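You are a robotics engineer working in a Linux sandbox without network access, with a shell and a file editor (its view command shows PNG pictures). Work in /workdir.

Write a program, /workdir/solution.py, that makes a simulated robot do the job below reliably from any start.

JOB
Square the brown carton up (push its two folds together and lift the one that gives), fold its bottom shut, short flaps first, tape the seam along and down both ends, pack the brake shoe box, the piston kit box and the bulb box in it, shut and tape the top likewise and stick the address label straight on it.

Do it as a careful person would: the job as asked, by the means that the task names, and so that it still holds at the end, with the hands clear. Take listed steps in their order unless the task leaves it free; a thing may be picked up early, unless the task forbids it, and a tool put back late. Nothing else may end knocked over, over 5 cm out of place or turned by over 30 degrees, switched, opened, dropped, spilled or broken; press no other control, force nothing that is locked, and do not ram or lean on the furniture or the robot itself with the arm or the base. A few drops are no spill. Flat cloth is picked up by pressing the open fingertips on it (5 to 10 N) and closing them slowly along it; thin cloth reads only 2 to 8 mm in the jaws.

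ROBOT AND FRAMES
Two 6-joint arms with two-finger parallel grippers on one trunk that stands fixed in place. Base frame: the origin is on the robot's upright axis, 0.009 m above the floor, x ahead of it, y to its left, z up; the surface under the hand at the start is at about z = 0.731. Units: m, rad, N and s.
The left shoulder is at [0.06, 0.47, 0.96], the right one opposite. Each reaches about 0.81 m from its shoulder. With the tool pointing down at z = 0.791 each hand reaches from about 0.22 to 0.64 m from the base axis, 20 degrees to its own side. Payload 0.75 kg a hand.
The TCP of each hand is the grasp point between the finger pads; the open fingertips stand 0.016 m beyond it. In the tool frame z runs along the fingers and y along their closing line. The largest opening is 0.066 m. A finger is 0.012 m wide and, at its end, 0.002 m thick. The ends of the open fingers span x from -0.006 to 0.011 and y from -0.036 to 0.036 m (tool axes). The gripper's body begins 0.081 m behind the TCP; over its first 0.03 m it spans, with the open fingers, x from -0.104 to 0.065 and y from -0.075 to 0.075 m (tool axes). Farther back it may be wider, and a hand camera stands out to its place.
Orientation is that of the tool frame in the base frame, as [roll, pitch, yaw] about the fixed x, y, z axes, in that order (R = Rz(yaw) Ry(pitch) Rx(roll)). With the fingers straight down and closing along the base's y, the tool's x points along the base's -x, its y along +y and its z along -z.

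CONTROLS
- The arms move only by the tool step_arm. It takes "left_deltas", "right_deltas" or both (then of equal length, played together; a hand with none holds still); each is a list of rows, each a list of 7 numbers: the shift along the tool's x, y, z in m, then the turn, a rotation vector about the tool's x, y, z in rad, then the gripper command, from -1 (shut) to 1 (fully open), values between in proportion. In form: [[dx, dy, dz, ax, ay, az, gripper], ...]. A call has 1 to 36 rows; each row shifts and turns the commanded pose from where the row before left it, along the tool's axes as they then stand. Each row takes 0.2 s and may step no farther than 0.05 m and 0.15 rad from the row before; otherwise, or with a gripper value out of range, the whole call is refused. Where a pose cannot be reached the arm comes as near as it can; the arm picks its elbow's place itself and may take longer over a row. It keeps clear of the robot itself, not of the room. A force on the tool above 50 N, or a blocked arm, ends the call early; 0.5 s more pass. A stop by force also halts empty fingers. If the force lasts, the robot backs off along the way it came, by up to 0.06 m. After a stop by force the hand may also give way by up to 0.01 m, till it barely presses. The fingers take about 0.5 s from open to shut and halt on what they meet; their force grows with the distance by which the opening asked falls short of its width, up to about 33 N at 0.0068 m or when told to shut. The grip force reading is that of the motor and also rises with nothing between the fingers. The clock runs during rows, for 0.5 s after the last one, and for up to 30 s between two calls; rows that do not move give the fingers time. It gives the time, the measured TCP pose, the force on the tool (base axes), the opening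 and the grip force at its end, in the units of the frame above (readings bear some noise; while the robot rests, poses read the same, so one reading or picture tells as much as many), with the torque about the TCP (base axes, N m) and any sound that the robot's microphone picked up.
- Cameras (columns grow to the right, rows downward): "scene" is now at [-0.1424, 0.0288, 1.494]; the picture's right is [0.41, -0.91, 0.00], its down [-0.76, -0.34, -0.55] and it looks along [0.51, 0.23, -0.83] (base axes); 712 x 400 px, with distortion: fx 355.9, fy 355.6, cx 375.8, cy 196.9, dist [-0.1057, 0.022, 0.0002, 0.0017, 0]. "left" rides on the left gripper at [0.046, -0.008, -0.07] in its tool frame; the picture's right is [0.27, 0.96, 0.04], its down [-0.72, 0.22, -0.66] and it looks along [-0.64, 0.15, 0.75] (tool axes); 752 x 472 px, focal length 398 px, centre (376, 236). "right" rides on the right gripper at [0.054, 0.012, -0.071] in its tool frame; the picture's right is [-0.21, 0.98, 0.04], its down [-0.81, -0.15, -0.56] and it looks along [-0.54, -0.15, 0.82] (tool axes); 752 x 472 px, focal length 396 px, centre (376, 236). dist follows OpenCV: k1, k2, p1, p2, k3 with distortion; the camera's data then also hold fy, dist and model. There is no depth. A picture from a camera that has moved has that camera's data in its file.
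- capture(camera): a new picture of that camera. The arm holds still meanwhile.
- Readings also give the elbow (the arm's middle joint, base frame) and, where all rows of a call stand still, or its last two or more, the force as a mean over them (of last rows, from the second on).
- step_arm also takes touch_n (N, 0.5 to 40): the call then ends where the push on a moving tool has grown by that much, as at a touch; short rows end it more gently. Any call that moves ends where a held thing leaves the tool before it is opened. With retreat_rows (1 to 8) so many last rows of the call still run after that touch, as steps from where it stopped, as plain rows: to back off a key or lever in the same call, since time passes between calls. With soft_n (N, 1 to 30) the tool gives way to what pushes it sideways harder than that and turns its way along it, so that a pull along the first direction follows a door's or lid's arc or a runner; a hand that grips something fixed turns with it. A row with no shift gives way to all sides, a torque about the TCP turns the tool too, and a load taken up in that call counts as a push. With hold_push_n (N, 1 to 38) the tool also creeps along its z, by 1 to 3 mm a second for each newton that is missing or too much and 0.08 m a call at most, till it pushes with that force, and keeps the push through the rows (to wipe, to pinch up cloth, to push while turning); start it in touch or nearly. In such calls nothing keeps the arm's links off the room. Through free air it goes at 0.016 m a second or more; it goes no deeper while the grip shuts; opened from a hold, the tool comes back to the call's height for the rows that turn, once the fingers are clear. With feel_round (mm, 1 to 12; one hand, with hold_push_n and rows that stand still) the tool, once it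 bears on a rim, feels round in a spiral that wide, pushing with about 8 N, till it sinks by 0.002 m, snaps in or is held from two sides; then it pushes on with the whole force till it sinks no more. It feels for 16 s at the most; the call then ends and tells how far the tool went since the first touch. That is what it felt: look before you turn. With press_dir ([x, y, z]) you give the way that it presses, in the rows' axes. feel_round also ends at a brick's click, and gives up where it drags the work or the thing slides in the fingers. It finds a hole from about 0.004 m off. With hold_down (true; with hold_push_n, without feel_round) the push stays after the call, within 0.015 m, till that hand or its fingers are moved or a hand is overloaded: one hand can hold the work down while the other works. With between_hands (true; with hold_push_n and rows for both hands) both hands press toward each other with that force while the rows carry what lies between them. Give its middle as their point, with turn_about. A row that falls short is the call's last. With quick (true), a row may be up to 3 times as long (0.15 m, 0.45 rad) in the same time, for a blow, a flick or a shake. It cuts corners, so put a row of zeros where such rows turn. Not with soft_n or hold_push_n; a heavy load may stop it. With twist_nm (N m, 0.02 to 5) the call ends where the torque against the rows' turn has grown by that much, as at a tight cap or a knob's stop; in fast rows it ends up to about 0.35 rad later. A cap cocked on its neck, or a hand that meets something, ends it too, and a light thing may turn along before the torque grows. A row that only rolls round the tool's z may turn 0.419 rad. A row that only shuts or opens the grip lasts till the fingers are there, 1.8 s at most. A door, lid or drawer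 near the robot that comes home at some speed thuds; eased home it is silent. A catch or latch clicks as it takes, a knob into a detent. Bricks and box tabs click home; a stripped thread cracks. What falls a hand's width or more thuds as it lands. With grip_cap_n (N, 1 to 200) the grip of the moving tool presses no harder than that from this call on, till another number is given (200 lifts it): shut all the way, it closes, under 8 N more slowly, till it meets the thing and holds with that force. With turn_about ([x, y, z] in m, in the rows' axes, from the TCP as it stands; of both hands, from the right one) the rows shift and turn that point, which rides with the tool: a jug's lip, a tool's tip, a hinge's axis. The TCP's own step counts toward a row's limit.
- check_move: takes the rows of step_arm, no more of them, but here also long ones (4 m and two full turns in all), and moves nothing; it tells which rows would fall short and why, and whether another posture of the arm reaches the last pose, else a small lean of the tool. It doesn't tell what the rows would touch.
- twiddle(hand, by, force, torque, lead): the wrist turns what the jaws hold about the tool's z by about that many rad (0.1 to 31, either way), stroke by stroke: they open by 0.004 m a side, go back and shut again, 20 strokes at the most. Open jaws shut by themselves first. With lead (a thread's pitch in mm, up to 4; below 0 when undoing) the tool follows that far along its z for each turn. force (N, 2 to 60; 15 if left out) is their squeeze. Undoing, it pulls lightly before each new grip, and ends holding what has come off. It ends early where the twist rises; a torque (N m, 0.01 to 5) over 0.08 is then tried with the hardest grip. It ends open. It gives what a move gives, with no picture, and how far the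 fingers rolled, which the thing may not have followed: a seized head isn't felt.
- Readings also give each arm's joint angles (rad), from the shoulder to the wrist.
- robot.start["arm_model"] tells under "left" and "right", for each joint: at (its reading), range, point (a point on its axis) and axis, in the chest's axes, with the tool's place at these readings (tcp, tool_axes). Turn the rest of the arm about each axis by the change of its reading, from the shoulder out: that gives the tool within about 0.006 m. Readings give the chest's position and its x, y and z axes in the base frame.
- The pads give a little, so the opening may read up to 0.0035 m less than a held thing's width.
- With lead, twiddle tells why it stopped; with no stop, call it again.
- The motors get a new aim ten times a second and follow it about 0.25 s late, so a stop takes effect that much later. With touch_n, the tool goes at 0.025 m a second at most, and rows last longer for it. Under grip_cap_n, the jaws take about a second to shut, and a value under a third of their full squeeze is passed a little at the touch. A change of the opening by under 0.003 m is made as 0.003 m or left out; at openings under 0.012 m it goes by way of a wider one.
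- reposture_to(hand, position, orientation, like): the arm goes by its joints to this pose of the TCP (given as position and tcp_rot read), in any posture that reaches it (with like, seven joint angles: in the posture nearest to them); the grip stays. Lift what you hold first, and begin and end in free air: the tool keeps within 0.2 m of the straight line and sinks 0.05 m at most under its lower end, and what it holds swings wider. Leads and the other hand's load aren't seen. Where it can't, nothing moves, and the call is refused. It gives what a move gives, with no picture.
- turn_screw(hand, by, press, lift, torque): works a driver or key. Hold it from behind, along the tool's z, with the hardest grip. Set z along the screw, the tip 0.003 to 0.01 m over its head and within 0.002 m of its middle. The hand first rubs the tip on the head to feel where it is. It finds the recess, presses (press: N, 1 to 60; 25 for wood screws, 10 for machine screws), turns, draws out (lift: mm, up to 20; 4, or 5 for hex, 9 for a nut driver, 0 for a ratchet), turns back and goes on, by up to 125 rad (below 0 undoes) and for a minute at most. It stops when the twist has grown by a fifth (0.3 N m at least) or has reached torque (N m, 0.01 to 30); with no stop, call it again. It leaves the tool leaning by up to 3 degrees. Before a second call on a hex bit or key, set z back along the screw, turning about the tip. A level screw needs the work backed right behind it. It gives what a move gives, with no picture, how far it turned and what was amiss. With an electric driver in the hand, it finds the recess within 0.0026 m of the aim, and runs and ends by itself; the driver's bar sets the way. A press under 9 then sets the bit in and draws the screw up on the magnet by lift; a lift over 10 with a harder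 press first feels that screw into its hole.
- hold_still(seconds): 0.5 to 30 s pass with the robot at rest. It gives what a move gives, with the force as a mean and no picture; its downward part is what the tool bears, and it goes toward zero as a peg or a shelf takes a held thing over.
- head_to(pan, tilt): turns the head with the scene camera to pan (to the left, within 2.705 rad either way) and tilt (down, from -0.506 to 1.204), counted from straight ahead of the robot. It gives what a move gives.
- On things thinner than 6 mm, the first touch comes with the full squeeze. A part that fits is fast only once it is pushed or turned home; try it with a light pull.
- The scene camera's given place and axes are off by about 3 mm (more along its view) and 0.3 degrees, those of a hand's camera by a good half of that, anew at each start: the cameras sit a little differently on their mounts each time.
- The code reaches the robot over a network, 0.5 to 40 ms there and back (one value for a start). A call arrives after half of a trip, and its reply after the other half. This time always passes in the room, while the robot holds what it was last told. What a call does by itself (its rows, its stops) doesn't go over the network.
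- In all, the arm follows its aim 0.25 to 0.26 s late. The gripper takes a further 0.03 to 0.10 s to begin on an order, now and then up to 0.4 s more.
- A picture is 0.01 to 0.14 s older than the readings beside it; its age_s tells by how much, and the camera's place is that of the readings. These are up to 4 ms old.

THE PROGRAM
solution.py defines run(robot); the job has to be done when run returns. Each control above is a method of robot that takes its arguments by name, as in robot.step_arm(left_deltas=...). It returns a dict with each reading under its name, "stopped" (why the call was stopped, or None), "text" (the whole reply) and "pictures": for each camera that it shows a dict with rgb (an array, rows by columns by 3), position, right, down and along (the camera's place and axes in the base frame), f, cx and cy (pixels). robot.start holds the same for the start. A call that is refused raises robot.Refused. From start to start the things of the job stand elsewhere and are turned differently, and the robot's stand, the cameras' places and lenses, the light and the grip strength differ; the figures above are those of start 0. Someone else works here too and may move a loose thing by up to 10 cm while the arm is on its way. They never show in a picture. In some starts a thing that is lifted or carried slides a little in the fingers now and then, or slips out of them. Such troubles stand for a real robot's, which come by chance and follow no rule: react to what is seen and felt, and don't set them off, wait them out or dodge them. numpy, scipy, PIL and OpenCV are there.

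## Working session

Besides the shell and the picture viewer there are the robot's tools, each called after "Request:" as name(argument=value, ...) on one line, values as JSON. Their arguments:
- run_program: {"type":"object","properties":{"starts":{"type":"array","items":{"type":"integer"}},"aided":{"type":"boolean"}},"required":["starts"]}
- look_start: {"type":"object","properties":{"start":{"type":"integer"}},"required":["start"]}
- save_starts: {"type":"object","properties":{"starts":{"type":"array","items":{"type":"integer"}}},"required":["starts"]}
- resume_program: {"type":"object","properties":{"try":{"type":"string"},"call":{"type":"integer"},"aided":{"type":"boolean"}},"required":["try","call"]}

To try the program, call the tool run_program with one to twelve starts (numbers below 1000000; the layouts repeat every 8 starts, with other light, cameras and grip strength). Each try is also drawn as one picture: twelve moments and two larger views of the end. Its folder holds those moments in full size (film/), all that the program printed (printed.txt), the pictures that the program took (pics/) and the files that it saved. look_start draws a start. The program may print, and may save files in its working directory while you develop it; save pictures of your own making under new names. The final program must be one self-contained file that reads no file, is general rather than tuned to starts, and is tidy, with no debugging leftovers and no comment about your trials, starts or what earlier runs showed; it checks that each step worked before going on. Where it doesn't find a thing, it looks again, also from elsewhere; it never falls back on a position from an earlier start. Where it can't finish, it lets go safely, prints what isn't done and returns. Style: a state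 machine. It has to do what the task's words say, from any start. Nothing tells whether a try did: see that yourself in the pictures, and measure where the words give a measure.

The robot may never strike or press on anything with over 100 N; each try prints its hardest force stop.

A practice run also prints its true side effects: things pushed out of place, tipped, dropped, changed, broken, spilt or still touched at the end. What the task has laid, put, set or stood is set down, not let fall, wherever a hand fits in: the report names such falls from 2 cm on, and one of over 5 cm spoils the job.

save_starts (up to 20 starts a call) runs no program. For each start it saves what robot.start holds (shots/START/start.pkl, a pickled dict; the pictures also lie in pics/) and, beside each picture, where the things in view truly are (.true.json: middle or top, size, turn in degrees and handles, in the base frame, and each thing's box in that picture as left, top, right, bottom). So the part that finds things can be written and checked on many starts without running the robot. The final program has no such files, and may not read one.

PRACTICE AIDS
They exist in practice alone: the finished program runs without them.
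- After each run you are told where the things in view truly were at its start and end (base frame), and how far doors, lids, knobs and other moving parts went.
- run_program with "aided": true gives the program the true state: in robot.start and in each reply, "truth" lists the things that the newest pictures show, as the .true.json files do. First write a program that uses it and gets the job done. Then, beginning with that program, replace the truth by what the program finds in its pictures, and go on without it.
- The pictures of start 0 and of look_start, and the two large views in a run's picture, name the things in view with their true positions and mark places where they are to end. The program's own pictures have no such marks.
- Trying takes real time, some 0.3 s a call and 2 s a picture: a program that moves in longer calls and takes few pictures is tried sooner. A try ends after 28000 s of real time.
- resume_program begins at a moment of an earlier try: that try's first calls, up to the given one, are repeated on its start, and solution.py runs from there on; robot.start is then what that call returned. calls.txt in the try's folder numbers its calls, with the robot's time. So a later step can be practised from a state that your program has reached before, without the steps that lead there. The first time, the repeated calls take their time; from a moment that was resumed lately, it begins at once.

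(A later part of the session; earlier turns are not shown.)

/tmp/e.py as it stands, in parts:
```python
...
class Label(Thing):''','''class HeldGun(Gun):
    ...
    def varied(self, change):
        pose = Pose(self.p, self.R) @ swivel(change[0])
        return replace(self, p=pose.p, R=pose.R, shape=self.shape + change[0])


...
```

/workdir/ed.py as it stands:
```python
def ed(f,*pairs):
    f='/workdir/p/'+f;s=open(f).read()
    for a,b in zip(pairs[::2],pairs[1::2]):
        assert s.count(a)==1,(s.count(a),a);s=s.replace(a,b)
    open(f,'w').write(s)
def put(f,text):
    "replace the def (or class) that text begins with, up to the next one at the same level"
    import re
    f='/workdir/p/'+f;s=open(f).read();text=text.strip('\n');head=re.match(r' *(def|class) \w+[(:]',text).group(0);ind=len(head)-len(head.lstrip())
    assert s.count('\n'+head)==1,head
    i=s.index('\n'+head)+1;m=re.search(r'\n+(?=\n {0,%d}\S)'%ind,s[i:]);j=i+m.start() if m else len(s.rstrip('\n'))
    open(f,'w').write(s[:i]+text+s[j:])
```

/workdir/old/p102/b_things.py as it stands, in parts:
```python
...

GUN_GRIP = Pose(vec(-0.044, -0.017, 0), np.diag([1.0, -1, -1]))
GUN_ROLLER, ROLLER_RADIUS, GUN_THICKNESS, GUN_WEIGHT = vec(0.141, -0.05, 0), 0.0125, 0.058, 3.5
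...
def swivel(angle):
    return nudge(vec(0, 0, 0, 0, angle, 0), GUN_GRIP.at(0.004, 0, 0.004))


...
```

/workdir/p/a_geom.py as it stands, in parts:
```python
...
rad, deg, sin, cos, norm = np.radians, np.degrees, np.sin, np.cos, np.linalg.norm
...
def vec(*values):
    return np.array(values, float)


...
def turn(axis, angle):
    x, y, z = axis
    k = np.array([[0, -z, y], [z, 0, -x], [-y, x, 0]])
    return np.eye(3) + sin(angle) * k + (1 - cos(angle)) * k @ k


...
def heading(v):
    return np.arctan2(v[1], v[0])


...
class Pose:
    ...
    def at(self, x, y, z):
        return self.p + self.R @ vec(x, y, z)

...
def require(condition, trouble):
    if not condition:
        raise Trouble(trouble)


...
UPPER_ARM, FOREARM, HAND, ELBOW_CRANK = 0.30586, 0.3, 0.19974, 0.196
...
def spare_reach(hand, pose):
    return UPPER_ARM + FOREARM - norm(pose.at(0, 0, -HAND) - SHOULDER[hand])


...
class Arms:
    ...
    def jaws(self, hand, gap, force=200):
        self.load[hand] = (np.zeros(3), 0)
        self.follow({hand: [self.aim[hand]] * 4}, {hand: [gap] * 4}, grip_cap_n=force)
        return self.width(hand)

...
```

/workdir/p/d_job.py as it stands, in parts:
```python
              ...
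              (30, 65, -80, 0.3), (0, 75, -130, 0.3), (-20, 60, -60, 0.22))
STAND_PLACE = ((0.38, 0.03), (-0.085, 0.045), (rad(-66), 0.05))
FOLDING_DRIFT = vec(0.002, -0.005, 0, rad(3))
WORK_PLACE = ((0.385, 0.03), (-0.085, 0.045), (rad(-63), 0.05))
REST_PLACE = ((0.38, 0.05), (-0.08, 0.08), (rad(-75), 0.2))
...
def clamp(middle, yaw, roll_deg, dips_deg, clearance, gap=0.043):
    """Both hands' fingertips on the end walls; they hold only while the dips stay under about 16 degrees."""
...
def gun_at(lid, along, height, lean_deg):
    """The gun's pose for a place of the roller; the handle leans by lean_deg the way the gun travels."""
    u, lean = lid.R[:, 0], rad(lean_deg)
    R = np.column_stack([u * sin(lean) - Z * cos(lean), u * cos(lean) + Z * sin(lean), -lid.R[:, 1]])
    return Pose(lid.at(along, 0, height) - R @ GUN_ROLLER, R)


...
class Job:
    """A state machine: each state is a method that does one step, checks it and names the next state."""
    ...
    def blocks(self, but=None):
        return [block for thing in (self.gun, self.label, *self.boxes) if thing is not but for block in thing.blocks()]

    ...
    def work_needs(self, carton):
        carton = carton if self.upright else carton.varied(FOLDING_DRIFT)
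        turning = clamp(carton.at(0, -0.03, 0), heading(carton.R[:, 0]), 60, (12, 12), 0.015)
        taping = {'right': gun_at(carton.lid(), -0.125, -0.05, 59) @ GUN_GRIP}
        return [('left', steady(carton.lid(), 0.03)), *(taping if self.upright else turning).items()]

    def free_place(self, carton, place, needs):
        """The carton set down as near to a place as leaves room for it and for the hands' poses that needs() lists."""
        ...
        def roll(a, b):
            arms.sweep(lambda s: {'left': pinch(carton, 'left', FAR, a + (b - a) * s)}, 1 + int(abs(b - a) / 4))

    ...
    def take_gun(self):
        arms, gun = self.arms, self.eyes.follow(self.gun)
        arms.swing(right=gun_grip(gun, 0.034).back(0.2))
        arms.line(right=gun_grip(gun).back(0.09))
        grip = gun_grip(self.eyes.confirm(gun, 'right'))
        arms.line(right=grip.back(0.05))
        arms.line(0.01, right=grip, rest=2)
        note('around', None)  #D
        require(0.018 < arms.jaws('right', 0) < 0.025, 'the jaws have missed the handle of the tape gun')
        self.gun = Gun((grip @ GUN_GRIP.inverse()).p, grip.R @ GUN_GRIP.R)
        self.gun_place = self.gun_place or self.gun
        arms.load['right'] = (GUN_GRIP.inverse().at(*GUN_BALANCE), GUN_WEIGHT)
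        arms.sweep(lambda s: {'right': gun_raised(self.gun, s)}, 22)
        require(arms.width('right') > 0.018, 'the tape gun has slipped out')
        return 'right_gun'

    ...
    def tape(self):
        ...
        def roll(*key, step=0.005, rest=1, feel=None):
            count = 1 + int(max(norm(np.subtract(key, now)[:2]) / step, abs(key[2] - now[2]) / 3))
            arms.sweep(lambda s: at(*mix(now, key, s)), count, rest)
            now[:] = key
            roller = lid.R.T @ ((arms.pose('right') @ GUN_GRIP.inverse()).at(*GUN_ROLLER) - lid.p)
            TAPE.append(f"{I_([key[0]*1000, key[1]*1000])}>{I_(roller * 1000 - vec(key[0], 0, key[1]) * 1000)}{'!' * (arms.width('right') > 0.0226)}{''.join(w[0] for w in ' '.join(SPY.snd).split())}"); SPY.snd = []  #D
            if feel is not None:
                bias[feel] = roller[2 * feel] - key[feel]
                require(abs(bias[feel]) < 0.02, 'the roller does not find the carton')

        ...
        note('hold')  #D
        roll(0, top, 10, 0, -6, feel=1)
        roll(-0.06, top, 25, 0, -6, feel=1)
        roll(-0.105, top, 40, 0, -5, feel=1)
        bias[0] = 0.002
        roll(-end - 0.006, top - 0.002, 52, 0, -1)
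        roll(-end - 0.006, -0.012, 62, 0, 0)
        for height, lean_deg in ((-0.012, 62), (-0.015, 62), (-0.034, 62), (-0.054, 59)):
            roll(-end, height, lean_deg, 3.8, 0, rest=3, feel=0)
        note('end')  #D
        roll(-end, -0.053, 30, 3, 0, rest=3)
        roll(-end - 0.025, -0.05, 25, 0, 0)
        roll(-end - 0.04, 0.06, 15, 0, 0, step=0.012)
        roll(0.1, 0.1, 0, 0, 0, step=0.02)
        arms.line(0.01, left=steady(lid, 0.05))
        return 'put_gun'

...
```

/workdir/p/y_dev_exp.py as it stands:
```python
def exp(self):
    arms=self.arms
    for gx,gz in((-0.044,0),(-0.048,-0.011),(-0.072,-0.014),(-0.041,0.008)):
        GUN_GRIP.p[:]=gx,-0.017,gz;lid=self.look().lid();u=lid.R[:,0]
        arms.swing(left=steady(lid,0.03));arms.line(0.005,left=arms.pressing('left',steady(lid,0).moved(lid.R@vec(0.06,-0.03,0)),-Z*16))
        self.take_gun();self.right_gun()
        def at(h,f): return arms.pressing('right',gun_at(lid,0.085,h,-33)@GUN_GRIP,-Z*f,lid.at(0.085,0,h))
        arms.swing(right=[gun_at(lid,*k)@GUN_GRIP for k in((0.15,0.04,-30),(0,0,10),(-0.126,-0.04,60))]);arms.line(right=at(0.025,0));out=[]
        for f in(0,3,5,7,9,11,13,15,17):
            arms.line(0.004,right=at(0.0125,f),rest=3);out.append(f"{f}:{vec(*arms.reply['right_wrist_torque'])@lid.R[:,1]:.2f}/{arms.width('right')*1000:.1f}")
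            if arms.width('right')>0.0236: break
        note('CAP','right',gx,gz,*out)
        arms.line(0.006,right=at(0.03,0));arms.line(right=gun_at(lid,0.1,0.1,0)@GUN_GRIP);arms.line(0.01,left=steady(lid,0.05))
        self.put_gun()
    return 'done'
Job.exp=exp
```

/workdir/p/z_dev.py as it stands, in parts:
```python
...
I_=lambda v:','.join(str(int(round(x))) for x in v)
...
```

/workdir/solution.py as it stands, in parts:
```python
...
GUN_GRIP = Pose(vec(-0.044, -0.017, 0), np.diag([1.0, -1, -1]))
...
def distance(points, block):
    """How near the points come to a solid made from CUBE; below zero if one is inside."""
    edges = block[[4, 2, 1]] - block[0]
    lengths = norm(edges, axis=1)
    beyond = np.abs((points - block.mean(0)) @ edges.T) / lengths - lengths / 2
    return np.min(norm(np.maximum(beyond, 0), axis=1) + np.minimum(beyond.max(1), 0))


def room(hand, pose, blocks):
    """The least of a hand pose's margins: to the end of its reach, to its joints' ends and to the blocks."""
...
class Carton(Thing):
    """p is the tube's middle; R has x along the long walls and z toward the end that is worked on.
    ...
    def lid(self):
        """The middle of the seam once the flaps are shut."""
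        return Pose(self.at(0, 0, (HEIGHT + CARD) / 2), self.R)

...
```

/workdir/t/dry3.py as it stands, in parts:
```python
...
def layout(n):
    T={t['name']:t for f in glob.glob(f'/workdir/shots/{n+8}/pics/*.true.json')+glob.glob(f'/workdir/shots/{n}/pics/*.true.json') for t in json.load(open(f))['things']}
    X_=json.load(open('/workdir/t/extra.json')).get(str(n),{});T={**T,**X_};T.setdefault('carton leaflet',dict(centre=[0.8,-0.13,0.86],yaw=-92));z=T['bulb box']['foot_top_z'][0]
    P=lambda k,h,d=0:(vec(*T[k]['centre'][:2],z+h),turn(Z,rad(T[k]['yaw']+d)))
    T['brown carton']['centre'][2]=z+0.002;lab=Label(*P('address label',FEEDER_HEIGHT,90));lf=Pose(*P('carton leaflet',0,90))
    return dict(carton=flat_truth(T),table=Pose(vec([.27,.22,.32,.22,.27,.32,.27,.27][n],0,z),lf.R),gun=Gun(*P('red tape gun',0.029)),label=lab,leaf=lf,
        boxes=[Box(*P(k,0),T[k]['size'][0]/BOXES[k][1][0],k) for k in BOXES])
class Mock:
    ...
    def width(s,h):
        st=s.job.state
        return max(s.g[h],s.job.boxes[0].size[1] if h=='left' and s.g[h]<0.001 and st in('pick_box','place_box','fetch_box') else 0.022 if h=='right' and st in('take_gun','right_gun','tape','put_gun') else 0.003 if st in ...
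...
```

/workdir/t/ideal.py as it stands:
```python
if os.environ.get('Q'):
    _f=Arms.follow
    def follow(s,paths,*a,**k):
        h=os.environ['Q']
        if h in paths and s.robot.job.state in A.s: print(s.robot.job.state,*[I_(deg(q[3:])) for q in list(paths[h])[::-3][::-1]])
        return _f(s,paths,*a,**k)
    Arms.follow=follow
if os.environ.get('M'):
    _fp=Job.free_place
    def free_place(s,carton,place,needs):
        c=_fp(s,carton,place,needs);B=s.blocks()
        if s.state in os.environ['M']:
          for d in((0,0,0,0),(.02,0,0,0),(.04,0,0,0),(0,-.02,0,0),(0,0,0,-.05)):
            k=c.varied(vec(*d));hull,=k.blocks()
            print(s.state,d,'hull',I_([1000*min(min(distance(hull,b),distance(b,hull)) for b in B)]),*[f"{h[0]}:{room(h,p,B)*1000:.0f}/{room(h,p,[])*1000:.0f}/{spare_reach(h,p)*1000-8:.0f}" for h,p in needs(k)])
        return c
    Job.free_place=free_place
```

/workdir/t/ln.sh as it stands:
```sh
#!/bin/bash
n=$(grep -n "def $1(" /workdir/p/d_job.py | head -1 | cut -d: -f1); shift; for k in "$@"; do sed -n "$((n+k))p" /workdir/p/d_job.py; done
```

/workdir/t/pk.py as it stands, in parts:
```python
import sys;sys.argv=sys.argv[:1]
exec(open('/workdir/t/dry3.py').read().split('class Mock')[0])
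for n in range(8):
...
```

```bash
cd /workdir && rm p/y_dev_exp.py; cat t/dry3.py; cat t/h.py; cat mk2
```

```text
# offline dry run with collision check on the layouts. dry3.py [layouts] [-s state,..] [-t mm] [-v]
exec(open('/workdir/t/h.py').read())
import argparse;from scipy.spatial import ConvexHull,cKDTree
ap=argparse.ArgumentParser();ap.add_argument('L',nargs='?',default='01234567');ap.add_argument('-s');ap.add_argument('-t',type=float,default=10);ap.add_argument('-v',action='store_true');ap.add_argument('-x');ap.add_argument('-k',action='store_true');A=ap.parse_args()
m.note=lambda *a,**k:None;m.checkpoint=lambda j:None;m.log=lambda *a:os.environ.get('G') and a[0] in os.environ['G'].split(',') and print(*a);m.tape_runs=lambda *a:True;m.refine=lambda v,t:(t,1);m.seen=m.note;m.SPY=types.SimpleNamespace(snd=[])
if A.x: exec(A.x,m.__dict__)
def dense(V,step):
    out=[V]
    for a,b,c in V[ConvexHull(V).simplices]:
        n=int(max(norm(b-a),norm(c-a),norm(c-b))/step)+1;out.append([a+(b-a)*i/n+(c-a)*j/n for i in range(n+1) for j in range(n+1-i)])
    out=np.vstack(out);_,i=np.unique(np.round(out/step).astype(int),axis=0,return_index=True);return np.vstack([V,out[i]])
O=Pose(np.zeros(3),np.eye(3));HS=[dense(v,0.012) for v in hand_solids(O,0)];NAMES=['f','f','rail','cam','motor','wrist']
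def layout(n):
    T={t['name']:t for f in glob.glob(f'/workdir/shots/{n+8}/pics/*.true.json')+glob.glob(f'/workdir/shots/{n}/pics/*.true.json') for t in json.load(open(f))['things']}
    X_=json.load(open('/workdir/t/extra.json')).get(str(n),{});T={**T,**X_};T.setdefault('carton leaflet',dict(centre=[0.8,-0.13,0.86],yaw=-92));z=T['bulb box']['foot_top_z'][0]
    P=lambda k,h,d=0:(vec(*T[k]['centre'][:2],z+h),turn(Z,rad(T[k]['yaw']+d)))
    T['brown carton']['centre'][2]=z+0.002;lab=Label(*P('address label',FEEDER_HEIGHT,90));lf=Pose(*P('carton leaflet',0,90))
    return dict(carton=flat_truth(T),table=Pose(vec([.27,.22,.32,.22,.27,.32,.27,.27][n],0,z),lf.R),gun=Gun(*P('red tape gun',0.029)),label=lab,leaf=lf,
        boxes=[Box(*P(k,0),T[k]['size'][0]/BOXES[k][1][0],k) for k in BOXES])
class Mock:
    class Refused(Exception): pass
    def __init__(s,n):
        s.start=pickle.load(open(f'/workdir/shots/{n}/start.pkl','rb'));s.W=layout(n);s.q={h:np.delete(s.start[h+'_joint angles'],2) for h in HANDS};s.g={h:WIDE for h in HANDS};s.cmd={h:forward(h,s.q[h]) for h in HANDS};s.worst={};s.t=0;s.held={}
    def rep(s):
        if s.g['left']>0.01: s.held={}
        if s.t>1500: raise Trouble('loop')
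        r=dict(s.start,stopped=None,text='heard: rip snap');a=s.job.arms
        for h in HANDS: r[h+'_joint angles']=list(np.insert(a.aim[h],2,0));r[h+'_gripper_width']=s.width(h)
        return r
    def width(s,h):
        st=s.job.state
        return max(s.g[h],s.job.boxes[0].size[1] if h=='left' and s.g[h]<0.001 and st in('pick_box','place_box','fetch_box') else 0.022 if h=='right' and st in('take_gun','right_gun','tape','put_gun') else 0.003 if st in('fold_far','fold_near') else 0)
    def say(s,key,d):
        if d*1000<A.t:
            f=[x for x in traceback.extract_stack() if x.filename=='s' and hasattr(Job,x.name) and x.name!='run'][-1]
            key=(s.job.state+'^'*s.job.upright,key);s.worst[key]=min(s.worst.get(key,(9,)),(d,f.lineno-getattr(Job,f.name).__code__.co_firstlineno))
    def pts(s,h):
        P=forward(h,s.q[h]);g=s.width(h);out=[(n,P.p+(V+Y*g/2*k)@P.R.T) for n,V,k in zip(NAMES,HS,(-1,1,0,0,0,0))];st=s.job.state
        fa=arm_solids(h,s.q[h],g)[6];out.append(('arm',np.vstack([fa[::2]+(fa[1::2]-fa[::2])*t for t in np.linspace(0,0.92,12)])))
        if s.g[h]<0.001 and h=='right' and st in('take_gun','right_gun','tape','put_gun'):
            G=P@GUN_GRIP.inverse();G=Gun(G.p,G.R);out+=[('GUN',np.vstack(G.solids())),('ROLLER',solid(G,GUN_ROLLER,(.025,.025,.058),DRUM))]
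            if st!='tape' and 'swing' in [x.name for x in traceback.extract_stack()]:
                dr=rad(50) if st!='put_gun' else max(0,rad(50)-np.arccos(min(1,-P.R[2,2])));G=P@GUN_GRIP.inverse()@nudge(vec(0,0,0,0,dr,0),GUN_GRIP.p);out.append(('DROOP',np.vstack([Gun(G.p,G.R).solids()[1],solid(G,GUN_ROLLER,(.025,.025,.058),DRUM)])))
        if s.g[h]<0.001 and h=='left' and st in('pick_box','place_box','fetch_box'):
            b=s.job.boxes[0];loc=s.held.setdefault(b.name,(dense(b.solids()[0],0.015)-P.p)@P.R);out.append(('BOX',P.p+loc@P.R.T))
        return out
    def check(s,hands):
        j=s.job;W=s.W;st=j.state;z=W['table'].p[2];c=j.carton or W['carton']
        if A.s and st not in A.s.split(',') or A.k: return
        P={h:s.pts(h) for h in HANDS};lf=W['leaf']
        obs=[('leaf',solid(Pose(lf.at(-0.096,0,0),lf.R@turn(Y,rad(36))),Z*0.163,(0.004,0.42,0.327))),('deck',solid(O,(-0.13,0,0.54),(0.6,1.2,0.6))),('table',solid(W['table'],(0.3,0,-0.1),(0.6,2,0.2))),('fence',solid(lf,(-0.3,0.73,0.1),(0.8,0.2,0.54)))]
        obs+=[('feeder',b) for b in W['label'].blocks()[:1 if 'label' in st else 2]]+[(b.name[:3],b.solids()[0]) for b in (j.boxes[st in('pick_box','place_box','fetch_box'):] if j.table else W['boxes'])]
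        if st not in('take_gun','right_gun','tape','put_gun'): obs+=[('gun',b) for b in W['gun'].blocks()]
        carrying=[x.name for x in traceback.extract_stack()]
        if not('carry' in carrying and 'swing' not in carrying) and st!='square':
            cs=c.solids();obs+=[('wall',b) for b in cs[::3]]
            if 'swing' in carrying or 'box' in st: obs+=[('flap',b) for b in cs[1::3]]
        for h in hands:
            al=np.vstack([v for n,v in P[h]])
            for on,B in obs:
                if distance(al,B)*1000<A.t:
                    for n,V in P[h]:
                        if on=='table' and (n in('GUN','ROLLER','BOX') or st=='square') or on=='wall' and n in('f','ROLLER','BOX') and 'swing' not in carrying: continue
                        s.say(f'{h[0]}.{n}-{on}',distance(V,B))
        L,R=P.values();tr=cKDTree(np.vstack([v for n,v in L]));own=np.concatenate([[n]*len(v) for n,v in L])
        for n,V in R:
            d,i=tr.query(V,distance_upper_bound=0.05)
            if d.min()<0.05: s.say(f'r.{n}-l.{own[i[d.argmin()]]}',d.min()-0.006)
    def step_arm(s,**k):
        hs=[h for h in HANDS if h+'_deltas' in k];N=len(k[hs[0]+'_deltas']);assert N<=36;s.t+=N*0.2+0.5
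        for i in range(N):
            for h in hs:
                r=np.array(k[h+'_deltas'][i]);P=s.cmd[h];P=s.cmd[h]=Pose(P.at(*r[:3]),P.R@from_rotvec(r[3:6]));q=joint_path(h,s.q[h],[P])[0];assert abs(r[6])<=1
                if not A.s or s.job.state in A.s:
                    if s.t>6: s.say(h[0]+'.reach',spare_reach(h,P)-0.01)
                    s.say(h[0]+'.q%d'%(1+np.minimum(q-JOINT_LOW,JOINT_HIGH-q).argmin()),deg(joint_room(q))/1000);s.say(h[0]+'.jump',(0.45-np.abs(q-s.q[h]).max())/10)
                s.q[h]=q;s.g[h]=0.033*(r[6]+1)
            if i%2==0 or i==N-1: s.check(hs)
        if A.v and (not A.s or s.job.state in A.s): print(s.job.state,*[f'{h[0]} {I_(deg(s.q[h]))}' for h in hs])
        return s.rep()
    def reposture_to(s,hand,like,**k):
        s.q[hand]=np.delete(like,2);s.cmd[hand]=forward(hand,s.q[hand]);return s.rep()
    def __getattr__(s,n): return lambda **k:s.rep()
Arms.command=lambda s,h:s.aim[h]
_p=Arms.pressing
def pressing(s,hand,pose,force,point=None):
    s.robot.say(hand[0]+'.reach',spare_reach(hand,_p(s,hand,pose,force,point))-0.01);return pose
Arms.pressing=pressing
class Ideal(Eyes):
    view=lambda s,*a:None
    confirm=lambda s,t,*a,**k:t
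    follow=lambda s,*a,**k:a[-1]
    def identify(s,things,*a): return things[-1]
    def shows(s,*a): return True
    def find_carton(s,v): return s.robot.W['carton']
    def calibrate(s,v,c): s.robot.nv=len(v);return c,[1]
    def find_rest(s,c): return [s.robot.W[k] for k in('table','gun','label')]+[list(s.robot.W['boxes'])]
if os.path.exists('/workdir/t/ideal.py'): exec(open('/workdir/t/ideal.py').read())
m.Eyes=Ideal
def one(n):
    r=Mock(n);j=r.job=Job(r);out=[];places=[]
    try:
        while j.state!='done':
            st=j.state;j.state=getattr(j,st)()
            if st in('stand','tip_over','set_upright','shift'): places.append(f'({I_([*j.carton.p[:2]*1000,deg(heading(j.carton.R[:,0]))])})')
            if st in('fold_far','fold_near') and not j.upright: j.carton=j.carton.varied(vec(.004,0,0,rad(3.5)))
            if st==A.s=='survey': break
    except Trouble as e: out.append(f'  {st}: {e} '+str([x.lineno-getattr(Job,x.name).__code__.co_firstlineno for x in traceback.extract_tb(e.__traceback__) if hasattr(Job,x.name)]))
    by={}
    for (st,k),(d,ln) in r.worst.items(): by.setdefault(st,[]).append(f'{k} {d*1000:.0f}@{ln}')
    return '\n'.join([f'L{n} t={r.t:.0f} views {r.nv} '+' '.join(places)]+[f'  {st}: '+', '.join(v) for st,v in by.items()]+out)
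from multiprocessing import Pool
with Pool(2) as p:
    for o in p.imap(one,map(int,A.L)): print(o)
import sys,types,pickle,glob,json,time,os,numpy as np
m=types.ModuleType('sol');sys.modules['sol']=m
exec(compile(''.join(open(f).read() for f in sorted(glob.glob('/workdir/p/*.py'))),'s','exec'),m.__dict__);from sol import *
sys.path.insert(0,'/workdir/t');from mont import mont
class Fake:
    def __init__(s,r): s.start=r
def rundir(r): return sorted(glob.glob('/workdir/runs/'+r+'*'))[-1]
def shots(r): return pickle.load(open((r if '/' in r else rundir(r))+'/log.pkl','rb'))
from scipy.optimize import least_squares
def mkview(l,off=None,err=None,seat=None):
    a=Arms(Fake(l['r']));p=dict(l['pic'])
    if p['rgb'].ndim==1: p['rgb']=cv2.imdecode(p['rgb'],1)
    off=l.get('off') if off is None else off;err=l.get('err') if err is None else err
    if off: a.offset=off
    a.seat=seat or rich(l.get('seat')) or a.seat
    v=View(l['cam'],p,a,err[l['cam']] if err else np.zeros(6));v.raw=p['rgb'];return v
def draw(v,*things,crop=None,s=1,reach=3):
    im=v.raw[...,::-1].copy();im[v.blind>0]=im[v.blind>0]*0.7+np.array([50,0,0]);im=cv2.resize(im,None,fx=s,fy=s,interpolation=cv2.INTER_CUBIC if s>1 else cv2.INTER_AREA)
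    for t in things:
        W,N=v.outline(t.solids())
        for p in v.project(W@np.vstack(t.solids())): cv2.circle(im,tuple(np.int32((p+.5)*s)),1,(0,0,255),-1)
        for p in v.edges(t,reach).pixels: cv2.circle(im,tuple(np.int32((p+.5)*s)),1,(0,255,0),-1)
    if crop:
        c=np.int32(v.project(things[0].p)*s);w,h=np.int32(np.array(crop)*s);im=cv2.getRectSubPix(im,(int(w),int(h)),(float(c[0]),float(c[1])))
    return im
def flat_truth(T):
    T={t['name'].replace('brown carton ',''):t for t in T} if isinstance(T,list) else T
    u=level(rad(T['brown carton']['yaw']));u*=-np.sign(u[1]);R=np.column_stack([u,Z,np.cross(u,Z)])
    return Carton(vec(*T['brown carton']['centre'])+R@(level(rad(2))*0.075+Y*0.002),R,rad([2,0,0,0,0,0]))
def diff(a,b,per=np.pi): return f"d({I_((a.p-b.p)*1000)}) {deg(wrap(heading(a.R[:,0])-heading(b.R[:,0]),per)):.1f}"
def final(r,i=-1):
    sv,tr=pickle.load(open(rundir(r)+'/saves.pkl','rb'));a,b,c,T=pickle.loads(sv[i][2]);return rich(a),rich(b),rich(c),T
def cal76(n):
    "views, carton, and truth moved into the calibrated frame"
    off,err,seat,c=pickle.load(open('/workdir/t/cal76.pkl','rb'))[n];c=rich(c);L=shots(f'076_start{n}');V=[mkview(l,off,err,rich(seat)) for l in L];T=final(f'076_start{n}')[3]
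    for v,l in zip(V,L): v.tag=l['tag']
    T={**json.load(open('/workdir/t/extra.json'))[str(n)],**T};t=flat_truth(T);G=Pose(c.p,c.R)@Pose(t.p,t.R).inverse()
    return V,c,{k:G@Pose(vec(*x['centre']),turn(Z,rad(x['yaw']))) for k,x in T.items() if x.get('yaw') is not None and 'centre' in x},T
def wire(v,solids,im=None,col=(0,255,0)):
    im=v.raw[...,::-1].copy() if im is None else im
    for s in solids: cv2.polylines(im,[cv2.convexHull(np.int32(v.project(s)*16))],True,col,1,cv2.LINE_AA,4)
    return im
def cut(im,c,w,h,s=1): return cv2.resize(cv2.getRectSubPix(im,(w,h),tuple(map(float,c))),None,fx=s,fy=s,interpolation=cv2.INTER_CUBIC)
def grid(ims,n): ims=ims+[ims[0]*0]*(-len(ims)%n);cv2.imwrite('/workdir/t/a.png',np.vstack([np.hstack(ims[i:i+n]) for i in range(0,len(ims),n)]))
def gauge(L):
    "map from the true frame into the calibrated one, for a run that began with the survey"
    i=[i for i,l in enumerate(L) if l['tag']=='look carton'][0];c=rich(L[i]['job'])['carton'];t=flat_truth([t for l in L[:i+1] for t in l['truth']])
    return Pose(c.p,c.R)@Pose(t.p,t.R).inverse()
#!/usr/bin/env python3
# mk2 [-r RUN -i SAVE] [-state S] [-stop S] [-n count] [-w watch,..] [-q] [-final]
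import argparse,glob,pickle,base64,re
ap=argparse.ArgumentParser()
for o in('-r','-state','-stop'): ap.add_argument(o)
ap.add_argument('-i',type=int,default=-1);ap.add_argument('-n',type=int,default=999);ap.add_argument('-t',type=int,default=0);ap.add_argument('-w',default='brown carton');ap.add_argument('-q',action='store_true');ap.add_argument('-final',action='store_true')
a=ap.parse_args();F=sorted(glob.glob('/workdir/p/*.py'))
if a.final: s=''.join(l for f in F if 'dev' not in f for l in open(f) if not l.rstrip().endswith('#D')).rstrip()+'\n'
else:
    D=dict(troubles=a.t,call=0,saved=None,state=a.state,stop=a.stop,count=a.n,watch=a.w.split(','),pics=not a.q,reply=None)
    if a.r:
        run=sorted(glob.glob('/workdir/runs/'+a.r+'*'))[-1];st,n,blob,r=pickle.load(open(run+'/saves.pkl','rb'))[0][a.i]
        D.update(call=n,saved=base64.b64encode(blob).decode());pickle.dump(r,open('/tmp/reply.pkl','wb'));print('resume',run.split('/')[-1],'call',n,st)
    s=''.join(open(f).read() for f in F)+f'DEV={D!r}\n'
open('/workdir/solution.py','w').write(s);compile(s,'solution.py','exec')
```

```bash
cd /workdir && cat > t/pl.py <<'EOF'
import sys;sys.argv=sys.argv[:1]
src=open('/workdir/t/dry3.py').read();exec(src[:src.index('class Mock')])
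GUN_GRIP.p[:]=-0.072,-0.017,-0.014
for n in range(8):
    W=layout(n);j=Job.__new__(Job);j.gun,j.label,j.table=W['gun'],W['label'],W['table']
    for up in (0,1):
        j.upright=up;j.boxes=[] if up else W['boxes'];blocks=j.blocks()
        names=['gun']*4+['lab']*2+['box']*3
        c=Carton(vec(0.4,0,0.9),turn(Z,rad(-66)),vec(np.pi/2,0,0,0,0,up*np.pi/2))
        for place in ([WORK_PLACE,((0.385,0.03),(-0.13,0.025),(rad(-63),0.05))] if up else [STAND_PLACE,((0.38,0.03),(-0.125,0.025),(rad(-66),0.05))]):
            g=j.free_place(c,place,lambda mv:[*j.work_needs(mv),*clamp(mv.at(0,0,0.028),heading(mv.R[:,0]),0,(13,13),0.01).items()][:(4 if up else 3)])
            hull,=g.blocks();mg={}
            for nm,b in zip(names,blocks): mg[nm]=min(mg.get(nm,1),distance(hull,b),distance(b,hull))
            mg['edge']=(g.p-j.table.p)@j.table.R[:,0]-0.025
            for i,(h,p) in enumerate(j.work_needs(g)): mg[f'{h[0]}{i}']=room(h,p,blocks);
            gg=g if up else g.varied(FOLDING_DRIFT)
            P=gun_at(gg.lid(),-0.126,-0.05,62)@GUN_GRIP
            print(n,'top' if up else 'bot',I_([*g.p[:2]*1000,deg(heading(g.R[:,0]))]),'wr',I_(P.at(0,0,-HAND)*1000),'%.0f'%(606-spare_reach('right',P)*1000),*[f'{k}{v*1000:.0f}' for k,v in mg.items() if v<0.02],end=' | ')
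        print()
EOF
OPENBLAS_NUM_THREADS=1 python3 t/pl.py
```

```text
0 bot 410,-70,-69 wr 120,122,989 595 l118 | 0 bot 400,-100,-69 wr 110,92,989 565 l112 | 
0 top 405,-100,-66 wr 113,97,915 571 | 0 top 405,-113,-66 wr 113,83,915 558 | 
1 bot 380,-100,-69 wr 90,92,1006 564 l115 | 1 bot 380,-108,-69 wr 90,83,1006 556 l115 | 
1 top 415,-40,-60 wr 105,126,932 599 r15 | 1 top 355,-155,-66 wr 63,42,932 512 | 
2 bot 410,-70,-69 wr 120,122,991 596 l119 | 2 bot 410,-100,-66 wr 111,77,991 550 l110 | 
2 top 405,-100,-66 wr 113,97,917 571 | 2 top 405,-113,-66 wr 113,83,917 558 | 
3 bot 410,-55,-69 wr 120,137,991 610 l119 | 3 bot 370,-142,-69 wr 80,50,991 521 l014 l14 r218 | 
3 top 365,-85,-66 wr 73,112,917 583 r19 | 3 top 365,-105,-66 wr 73,92,917 563 r19 | 
4 bot 390,-85,-69 wr 100,107,1003 580 l120 | 4 bot 390,-100,-69 wr 100,92,1003 565 l120 | 
4 top 395,-100,-66 wr 103,97,929 569 | 4 top 395,-122,-66 wr 103,75,929 548 | 
5 bot 390,-85,-69 wr 100,107,1005 580 | 5 bot 390,-100,-69 wr 100,92,1005 565 | 
5 top 395,-85,-63 wr 94,97,931 569 | 5 top 375,-105,-66 wr 83,92,931 563 | 
6 bot 410,-70,-69 wr 120,122,993 596 | 6 bot 400,-100,-69 wr 110,92,993 565 l019 l115 | 
6 top 405,-100,-66 wr 113,97,919 571 | 6 top 395,-122,-66 wr 103,75,919 548 r120 | 
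7 bot 380,-100,-69 wr 90,92,991 563 l16 r214 | 7 bot 380,-100,-69 wr 90,92,991 563 l16 r214 | 
7 top 405,-100,-66 wr 113,97,917 571 | 7 top 405,-113,-66 wr 113,83,917 558 | 
```

```bash
cd /workdir && python3 - <<'EOF'
from ed import *
ed('b_things.py',"vec(-0.044, -0.017, 0)","vec(-0.072, -0.017, -0.014)","GUN_GRIP.at(0.004, 0, 0.004)","GUN_GRIP.at(0.003, 0, -0.014)")
ed('d_job.py',"require(0.018 < arms.jaws('right', 0) < 0.025","require(0.015 < arms.jaws('right', 0) < 0.025","require(arms.width('right') > 0.018, 'the tape gun has","require(arms.width('right') > 0.015, 'the tape gun has",
"roll(-end, height, lean_deg, 3.8, 0, rest=3, feel=0)","roll(-end, height, lean_deg, 5.2, 0, rest=3, feel=0)","> 0.0226)}","> 0.02)}",
"STAND_PLACE = ((0.38, 0.03), (-0.085, 0.045)","STAND_PLACE = ((0.38, 0.03), (-0.125, 0.025)","WORK_PLACE = ((0.385, 0.03), (-0.085, 0.045)","WORK_PLACE = ((0.385, 0.03), (-0.13, 0.025)")
EOF
cat t/tq.py; OPENBLAS_NUM_THREADS=1 python3 t/dry3.py -t 6 | cut -c1-300; ./mk2 -r 103_start25 -i 2 -state take_gun -stop tip_over; grep == runs/103_start25/log.txt runs/102_start29/log.txt | tail -22
```

```text
exec(open('/workdir/t/h.py').read())
# forces on the roller from the joints' deflection, per call in 'tape'
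for r in sys.argv[1:]:
    sv,tr=pickle.load(open(rundir(r)+'/saves.pkl','rb'));print(r)
    for k,(st,n0,blob,_) in enumerate(sv):
        if st not in('tape','exp'): continue
        a,b,c,T=pickle.loads(blob);a,b=rich(a),rich(b);lid=a['carton'].lid();out=[]
        for n,state,d,rep in tr:
            if n0<n<=(sv[k+1][1] if k+1<len(sv) else 1e9) and d['right'][4]:
                q=np.delete(rep['right_joint angles'],2);P=b['seat']['right']@forward('right',q+b['offset']['right']);G=P@GUN_GRIP.inverse()
                ro=lid.R.T@(G.at(*GUN_ROLLER)-lid.p);lean=deg(np.arctan2(G.R[:,0]@lid.R[:,0],-G.R[2,0]))
                F=lid.R.T@vec(*rep['right_force']);Tq=lid.R.T@vec(*rep['right_wrist_torque'])
                out.append(f"({I_(ro*1000)})L{lean:.0f} F({I_(F)}) T{Tq[1]:.2f} q6 {20*(d['right'][0][5]-q[5]):.2f} w{rep['right_gripper_width']*1000:.1f} g{rep['right_gripper_force']:.0f}")
        for i in range(0,len(out),2): print('  ',' | '.join(out[i:i+2]))
        break
L0 t=948 views 18 (400,-100,-69) (413,-80,-75) (317,-60,-80) (405,-113,-66)
  square: r.f-gun 2@41, r.cam-gun 4@41, l.q2 4@48, l.cam-bul 4@52
  take_gun: r.f-table -1@6
  right_gun: r.DROOP-l.motor 3@17
  put_gun: r.f-table -1@4
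  tip_over: l.wrist-deck 5@23
  place_box^: l.cam-flap 0@24, l.BOX-flap 6@17, l.rail-flap 3@19, l.motor-flap -0@19, l.cam-wall 2@19
  pick_box^: l.f-feeder 2@18
  shift^: r.cam-gun 6@23
  take_gun^: r.f-table -1@6
  put_gun^: r.f-table -1@4
  rub_label^: l.reach -1@7
L1 t=948 views 20 (380,-108,-69) (380,-80,-86) (333,-40,-100) (355,-155,-66)
  square: r.cam-gun 4@41, l.q6 -2@50, l.jump -12@53, r.reach 4@55
  stand: r.rail-gun 5@31
  take_gun: r.f-table -1@6
  right_gun: r.DROOP-l.motor 4@17
  put_gun: r.f-table -1@4
  tip_over: r.q5 6@20, r.rail-gun 5@24
  place_box^: l.cam-flap 0@19, l.rail-flap 3@19, l.motor-flap -0@19, l.cam-wall 3@19
  pick_box^: l.f-feeder 3@18
  shift^: r.cam-gun -11@31, r.q5 3@34
  take_gun^: r.f-table -1@6
  put_gun^: r.f-table -1@4
  rub_label: the left hand cannot reach that far [5]
L2 t=969 views 18 (410,-100,-66) (397,-80,-86) (367,-20,-90) (405,-113,-66)
  square: r.f-gun 5@41, r.cam-gun 4@41
  take_gun: r.f-table -1@6
  right_gun: r.DROOP-l.motor -0@17
  tape: r.jump -5@51
  put_gun: r.f-table -1@4
  tip_over: r.q5 4@20
  place_box^: l.cam-flap 0@19, l.rail-flap 3@19, l.motor-flap 0@19, l.BOX-flap 6@17, l.cam-wall 3@19
  pick_box^: l.f-feeder 1@18, l.q2 5@18
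  take_gun^: r.f-table -1@6
  put_gun^: r.f-table -1@4
  rub_label^: l.reach -1@7
L3 t=958 views 20 (370,-142,-69) (397,-53,-86) (350,-40,-100) (365,-105,-66)
  square: r.reach 4@55
  stand: r.rail-gun 5@31
  take_gun: r.f-table -1@6
  tape: r.jump -11@51
  put_gun: r.f-table -1@4
  tip_over: r.q5 4@20, l.rail-deck -2@23, l.wrist-deck 4@24, r.rail-gun 3@24
  place_box^: l.cam-flap 0@17, l.BOX-flap 6@17, l.rail-flap 3@19, l.motor-flap 2@19, l.cam-wall 4@19
  pick_box^: l.f-feeder 3@18
  shift^: r.cam-gun 4@33
  fold_far^: l.wrist-deck -0@22
  take_gun^: r.f-table -1@6
  tape^: r.rail-deck 5@46
  put_gun^: r.f-table -1@4
L4 t=965 views 16 (390,-108,-66) (380,-80,-86) (300,-60,-90) (395,-122,-66)
  square: r.f-gun -3@36, r.cam-gun 4@41, l.cam-bra 3@52
  take_gun: r.f-table -1@6
  right_gun: r.DROOP-l.motor 2@17
  tape: r.jump -20@51
  put_gun: r.f-table -1@4
  tip_over: r.q5 3@20
  place_box^: l.cam-flap 0@24, l.BOX-flap 6@17, l.rail-flap 3@19, l.motor-flap -0@19, l.cam-wall 2@19
  pick_box^: l.reach -2@14, l.q2 4@18
  shift^: r.q6 1@23
  take_gun^: r.f-table -1@6
  put_gun^: r.f-table -1@4
  rub_label^: l.reach -5@7, l.q2 6@6
L5 t=990 views 18 (390,-100,-69) (380,-80,-86) (367,-40,-90) (375,-105,-66)
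  square: l.f-pis 6@36
  take_gun: r.f-table -1@6
  right_gun: r.DROOP-l.motor 3@17
  put_gun: r.f-table -1@4
  set_upright: l.cam-pis 4@31
  place_box^: l.cam-flap 0@19, l.BOX-flap 6@17, l.rail-flap 3@19, l.motor-flap -0@19, l.cam-wall 2@19, l.wrist-flap 4@19
  pick_box^: l.f-feeder 2@18
  take_gun^: r.f-table -1@6
  put_gun^: r.f-table -1@4
L6 t=975 views 16 (400,-100,-69) (380,-107,-86) (317,-40,-80) (395,-122,-66)
  square: l.reach 2@34, l.q2 -0@48, r.cam-gun 4@42, l.cam-bul 1@52, l.cam-bra 2@52
  take_gun: r.f-table -1@6
  right_gun: r.DROOP-l.motor 3@17
  put_gun: r.f-table -1@4
  place_box^: l.cam-flap 0@19, l.BOX-flap 6@17, l.rail-flap 3@24, l.motor-flap 2@19, l.cam-wall 4@19
  pick_box^: l.reach 0@18, l.q2 3@18
  fetch_box^: l.reach 6@14, l.q2 5@14
  take_gun^: r.f-table -1@6
  put_gun^: r.f-table -1@4
  rub_label^: l.reach -3@7, l.q2 5@6
L7 t=963 views 16 (380,-100,-69) (380,-80,-86) (300,-80,-90) (405,-113,-66)
  square: l.q2 0@48
  take_gun: r.f-table -1@6
  right_gun: r.DROOP-l.motor 3@17
  put_gun: r.f-table -1@4
  tip_over: l.wrist-deck 6@23, r.rail-gun 6@23
  set_upright: l.cam-bra 5@33
  place_box^: l.cam-flap 0@24, l.BOX-flap 6@17, l.rail-flap 3@19, l.motor-flap -0@19, l.cam-wall 2@19, l.wrist-flap 5@19
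  pick_box^: l.f-feeder 3@18
  shift^: r.q6 -1@23
  take_gun^: r.f-table -1@6
  put_gun^: r.f-table -1@4
  rub_label^: l.reach -1@7
resume 103_start25 call 248 check_tape
runs/103_start25/log.txt:== 1 put_gun call 238 t=436
runs/103_start25/log.txt:== 2 check_tape call 248 t=471
runs/103_start25/log.txt:== 3 recover call 255 t=479
runs/102_start29/log.txt:== 0 survey call 0 t=0
runs/102_start29/log.txt:== 1 square call 48 t=73
runs/102_start29/log.txt:== 2 check_square call 74 t=125
runs/102_start29/log.txt:== 3 stand call 75 t=125
runs/102_start29/log.txt:== 4 true_up call 95 t=165
runs/102_start29/log.txt:== 5 fold_short call 109 t=195
runs/102_start29/log.txt:== 6 fold_far call 127 t=224
runs/102_start29/log.txt:== 7 fold_near call 143 t=255
runs/102_start29/log.txt:== 8 hold_flaps call 160 t=283
runs/102_start29/log.txt:== 9 take_gun call 179 t=313
runs/102_start29/log.txt:== 10 right_gun call 188 t=334
runs/102_start29/log.txt:== 11 tape call 203 t=364
runs/102_start29/log.txt:== 12 recover call 215 t=384
runs/102_start29/log.txt:== 13 check_place call 235 t=432
runs/102_start29/log.txt:== 14 hold_flaps call 236 t=432
runs/102_start29/log.txt:== 15 take_gun call 251 t=457
runs/102_start29/log.txt:== 16 right_gun call 260 t=478
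runs/102_start29/log.txt:== 17 tape call 275 t=508
runs/102_start29/log.txt:== 18 recover call 298 t=553
```

```bash
cd /workdir && ./mk2 -r 102_start25 -i 9 -stop tip_over
```

```text
resume 102_start25 call 182 take_gun
```

Request:
resume_program(try="102_start25", call=182, aided=true)

```text
start 25: the program ran to its end; ended at 480 s after 73 calls; force stops 0; side effects: none; picture: runs/106_start25/film.png
truly, at the start (base frame, m): brake shoe box middle [0.297, 0.317, 0.769], turned -70.0 degrees; brown carton inside top [0.302, 0.033, 0.827], turned -64.0 degrees; piston kit box middle [0.38, 0.297, 0.77], turned -79.0 degrees; bulb box middle [0.448, 0.305, 0.767], turned -91.0 degrees; address label middle [0.546, 0.308, 0.824], turned -106.0 degrees; brown carton front bottom flap middle [0.262, 0.014, 0.75], turned to 0.0 degrees (shut 90.0, open 0.0); brown carton left bottom flap middle [0.25, 0.047, 0.757], turned to 0.0 degrees (shut 90.0, open 0.0); brown carton left wall middle [0.326, 0.084, 0.757], turned to 2.0 degrees (shut 90.0, open 0.0); brown carton back bottom flap middle [0.328, -0.121, 0.759], turned to 0.0 degrees (shut 90.0, open 0.0); brown carton back wall middle [0.408, -0.082, 0.759], turned to 178.0 degrees (shut 90.0, open 0.0); brown carton left top flap middle [0.403, 0.122, 0.757], turned to 0.0 degrees (shut 90.0, open 0.0); brown carton front top flap middle [0.422, 0.092, 0.75], turned to 0.0 degrees (shut 90.0, open 0.0); label feeder middle [0.571, 0.301, 0.786], turned -106.0 degrees; brown carton back top flap middle [0.488, -0.042, 0.759], turned to 0.0 degrees (shut 90.0, open 0.0); carton leaflet middle [0.689, -0.02, 0.881], turned -89.0 degrees
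truly, at the end (base frame, m): brown carton middle [0.311, -0.127, 0.875], turned -62.0 degrees; brake shoe box middle [0.297, 0.317, 0.769], turned -70.0 degrees; brown carton inside top [0.379, -0.091, 0.919], turned -62.0 degrees; piston kit box middle [0.38, 0.297, 0.77], turned -79.0 degrees; bulb box middle [0.448, 0.305, 0.767], turned -91.0 degrees; address label middle [0.546, 0.308, 0.824], turned -106.0 degrees; brown carton right bottom flap middle [0.413, -0.157, 0.922], turned to 90.0 degrees (shut 90.0, open 0.0); brown carton right wall middle [0.431, -0.191, 0.875], turned to 89.6 degrees (shut 90.0, open 0.0); brown carton front bottom flap middle [0.345, -0.109, 0.925], turned to 90.3 degrees (shut 90.0, open 0.0); brown carton back bottom flap middle [0.414, -0.074, 0.925], turned to 90.3 degrees (shut 90.0, open 0.0); brown carton left bottom flap middle [0.345, -0.026, 0.922], turned to 90.0 degrees (shut 90.0, open 0.0); brown carton right top flap middle [0.431, -0.191, 0.79], turned to 0.1 degrees (shut 90.0, open 0.0); red tape gun middle [0.484, -0.347, 0.777], turned 41.0 degrees; brown carton back wall middle [0.447, -0.056, 0.875], turned to 90.4 degrees (shut 90.0, open 0.0); brown carton front top flap middle [0.312, -0.126, 0.786], turned to 2.1 degrees (shut 90.0, open 0.0); label feeder middle [0.571, 0.301, 0.786], turned -106.0 degrees
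truly, parts that move: brown carton front bottom flap turns from 90 (shut) to 0 (open) degrees: 0 at the start, -0.7 to 90.3 on the way, 90.3 at the end; brown carton left bottom flap turns from 90 (shut) to 0 (open) degrees: 0 at the start, 0 to 127.7 on the way, 90 at the end; brown carton left wall turns from 90 (shut) to 0 (open) degrees: 2 at the start, 2 to 135 on the way, 89.6 at the end; brown carton back bottom flap turns from 90 (shut) to 0 (open) degrees: 0 at the start, 0 to 90.3 on the way, 90.3 at the end; brown carton back wall turns from 90 (shut) to 0 (open) degrees: 178 at the start, 45 to 178 on the way, 90.4 at the end; brown carton left top flap turns from 90 (shut) to 0 (open) degrees: 0 at the start, 0 to 0 on the way, -0 at the end; brown carton front top flap turns from 90 (shut) to 0 (open) degrees: 0 at the start, -0.4 to 4.6 on the way, 2.1 at the end; brown carton back top flap turns from 90 (shut) to 0 (open) degrees: 0 at the start, -2.3 to 2.1 on the way, -0.5 at the end
check_tape: the tape does not run along the whole seam and down both ends
```

```bash
cd /workdir && cut -c1-330 runs/106*/log.txt; python3 t/tq.py 106 | tail -7; ./mk2 -r 102_start27 -i 9 -stop tip_over
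```

```text
== 0 take_gun call 182 t=317
  [0] look tape (474,-355,777,41) by(0,0,0) 0 0.89 | sq90 bb90 bf90 bl90 br90 tb-2 tf4 bro(309,-127,875)-62/90
  [1] look tape (468,-356,777,40) by(-6,-1,0) 0 0.71 r(431,-413,855) lag(-1,-1,-2) F(1,0,4) w34 | sq90 bb90 bf90 bl90 br90 tf4 bro(309,-127,875)-62/90 confirm
   around r(423,-416,765) lag(1,0,-1) F(-2,-2,10) w34 |
== 1 right_gun call 190 t=337
  [2] look carto(378,-99,874,-62) by(-4,-2,0) 89,90,90,94,90,6 0.88 r(484,-367,1081) lag(-1,1,0) F(-14,-3,-12) w19 | sq90 bb90 bf90 bl90 br90 tf4 bro(309,-128,875)-62/90 droop46
  [3] beside r(423,-232,1077) lag(-1,2,1) F(14,3,0) w19 | sq90 bb90 bf90 bl90 br90 tf4 bro(308,-128,875)-62/90 droop46
  [4] righted r(417,-225,1088) lag(-1,1,2) F(2,-1,-1) w19 | sq90 bb90 bf90 bl90 br90 tf4 bro(308,-128,875)-62/90 droop1
== 2 tape call 205 t=366
  [5] look carto(377,-99,874,-62) by(-1,0,0) 89,90,90,95,90,6 0.88 r(620,-465,1257) lag(0,0,1) F(0,-1,-5) w19 | sq90 bb90 bf90 bl90 br90 tf4 bro(308,-128,875)-62/90 droop1
  [6] look tape (501,-337,1056,116) by(1,0,-1) 1 0.47 r(523,-350,1127) lag(1,-2,-2) F(10,2,-4) w19 | sq90 bb90 bf90 bl90 br90 tf4 bro(308,-128,875)-62/90 droop-0
  [7] hold l(394,25,941) lag(-2,5,-27) F(0,5,26) w0 r(430,-169,1159) lag(0,2,-10) F(-3,-6,1) w18 | sq90 bb90 bf90 bl90 tf3 bro(309,-127,875)-62/90 droop-1
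  [8] end r(259,155,1017) lag(10,-3,-3) F(-2,21,-7) w20 | sq90 bb90 bf90 bl90 tf2 bro(311,-127,875)-62/90 droop-1
  roll 142,-41>1,1,-2 126,-41>3,0,0r 126,-38>2,-2,-4 126,-22>2,-3,-6r 126,-3>2,-3,-4 128,20>3,-1,0 103,20>1,2,0 101,12>3,4,5r 88,20>1,0,7 86,12>3,-4,4r 70,12>5,1,5r 0,12>5,-1,6rr -60,12>6,-1,6r -105,12>5,-2,5 -132,10>0,-1,-1s -132,-12>0,-2,4 -126,-12>7,-1,11 -126,-15>10,0,9 -126,-34>11,-1,5! -126,-54>13,-1,7! -126,-53>12,1,15! -
== 3 put_gun call 238 t=437
== 4 check_tape call 248 t=472
  [9] look carto(380,-98,874,-62) by(3,1,0) 89,90,91,97,90,4 0.77 l(331,350,1120) lag(-1,0,0) F(9,-4,4) w0 r(330,-351,1119) lag(0,1,1) F(1,-1,-5) w34 | sq90 bb90 bf90 bl90 tf2 bro(311,-127,875)-62/90
  tape 102,102,102,102,102,103,101,102,101,101,93,63,49,48,48,48,48,48,48,48,48,49,49,49,50,50,49,49,50,50,50,51,50,50,52
  tape 101,101,100,100,100
  tape 59,58,60,58,59
  [13] TROUBLE the tape does not run along the whole seam and down both ends l(332,349,1120) lag(-2,1,0) F(1,0,-6) w66 r(330,-351,1119) lag(0,1,1) F(1,0,-6) w66 | sq90 bb90 bf90 bl90 br90 tf2 bro(311,-127,875)-62/90
== 5 recover call 255 t=480
   (4,-2,18)L10 F(7,-6,1) T-0.11 q6 0.39 w18.3 g33 | (-54,-2,18)L26 F(10,-6,1) T-0.39 q6 0.67 w18.3 g33
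   (-100,-3,17)L41 F(12,-6,0) T-0.45 q6 0.92 w18.3 g33 | (-133,-2,9)L51 F(15,-8,-6) T0.40 q6 -0.12 w18.3 g33
   (-133,-3,-8)L62 F(16,-8,-3) T0.52 q6 -0.09 w18.3 g32 | (-120,-1,-1)L63 F(-21,8,-7) T0.94 q6 -0.54 w19.5 g33
   (-117,-1,-6)L62 F(-22,8,-6) T0.94 q6 -0.66 w19.8 g33 | (-116,-2,-29)L62 F(-5,1,1) T0.96 q6 -0.80 w20.1 g33
   (-114,-1,-47)L59 F(-19,8,-7) T0.94 q6 -0.71 w20.5 g32 | (-115,0,-38)L30 F(-16,5,-3) T0.65 q6 -0.47 w20.5 g33
   (-140,-2,-48)L25 F(9,-6,-3) T0.20 q6 0.02 w18.6 g33 | (-154,-1,65)L15 F(-1,0,-10) T0.14 q6 0.02 w18.3 g33
   (116,-2,107)L0 F(-3,10,-1) T0.09 q6 0.38 w18.3 g33
resume 102_start27 call 182 take_gun
```

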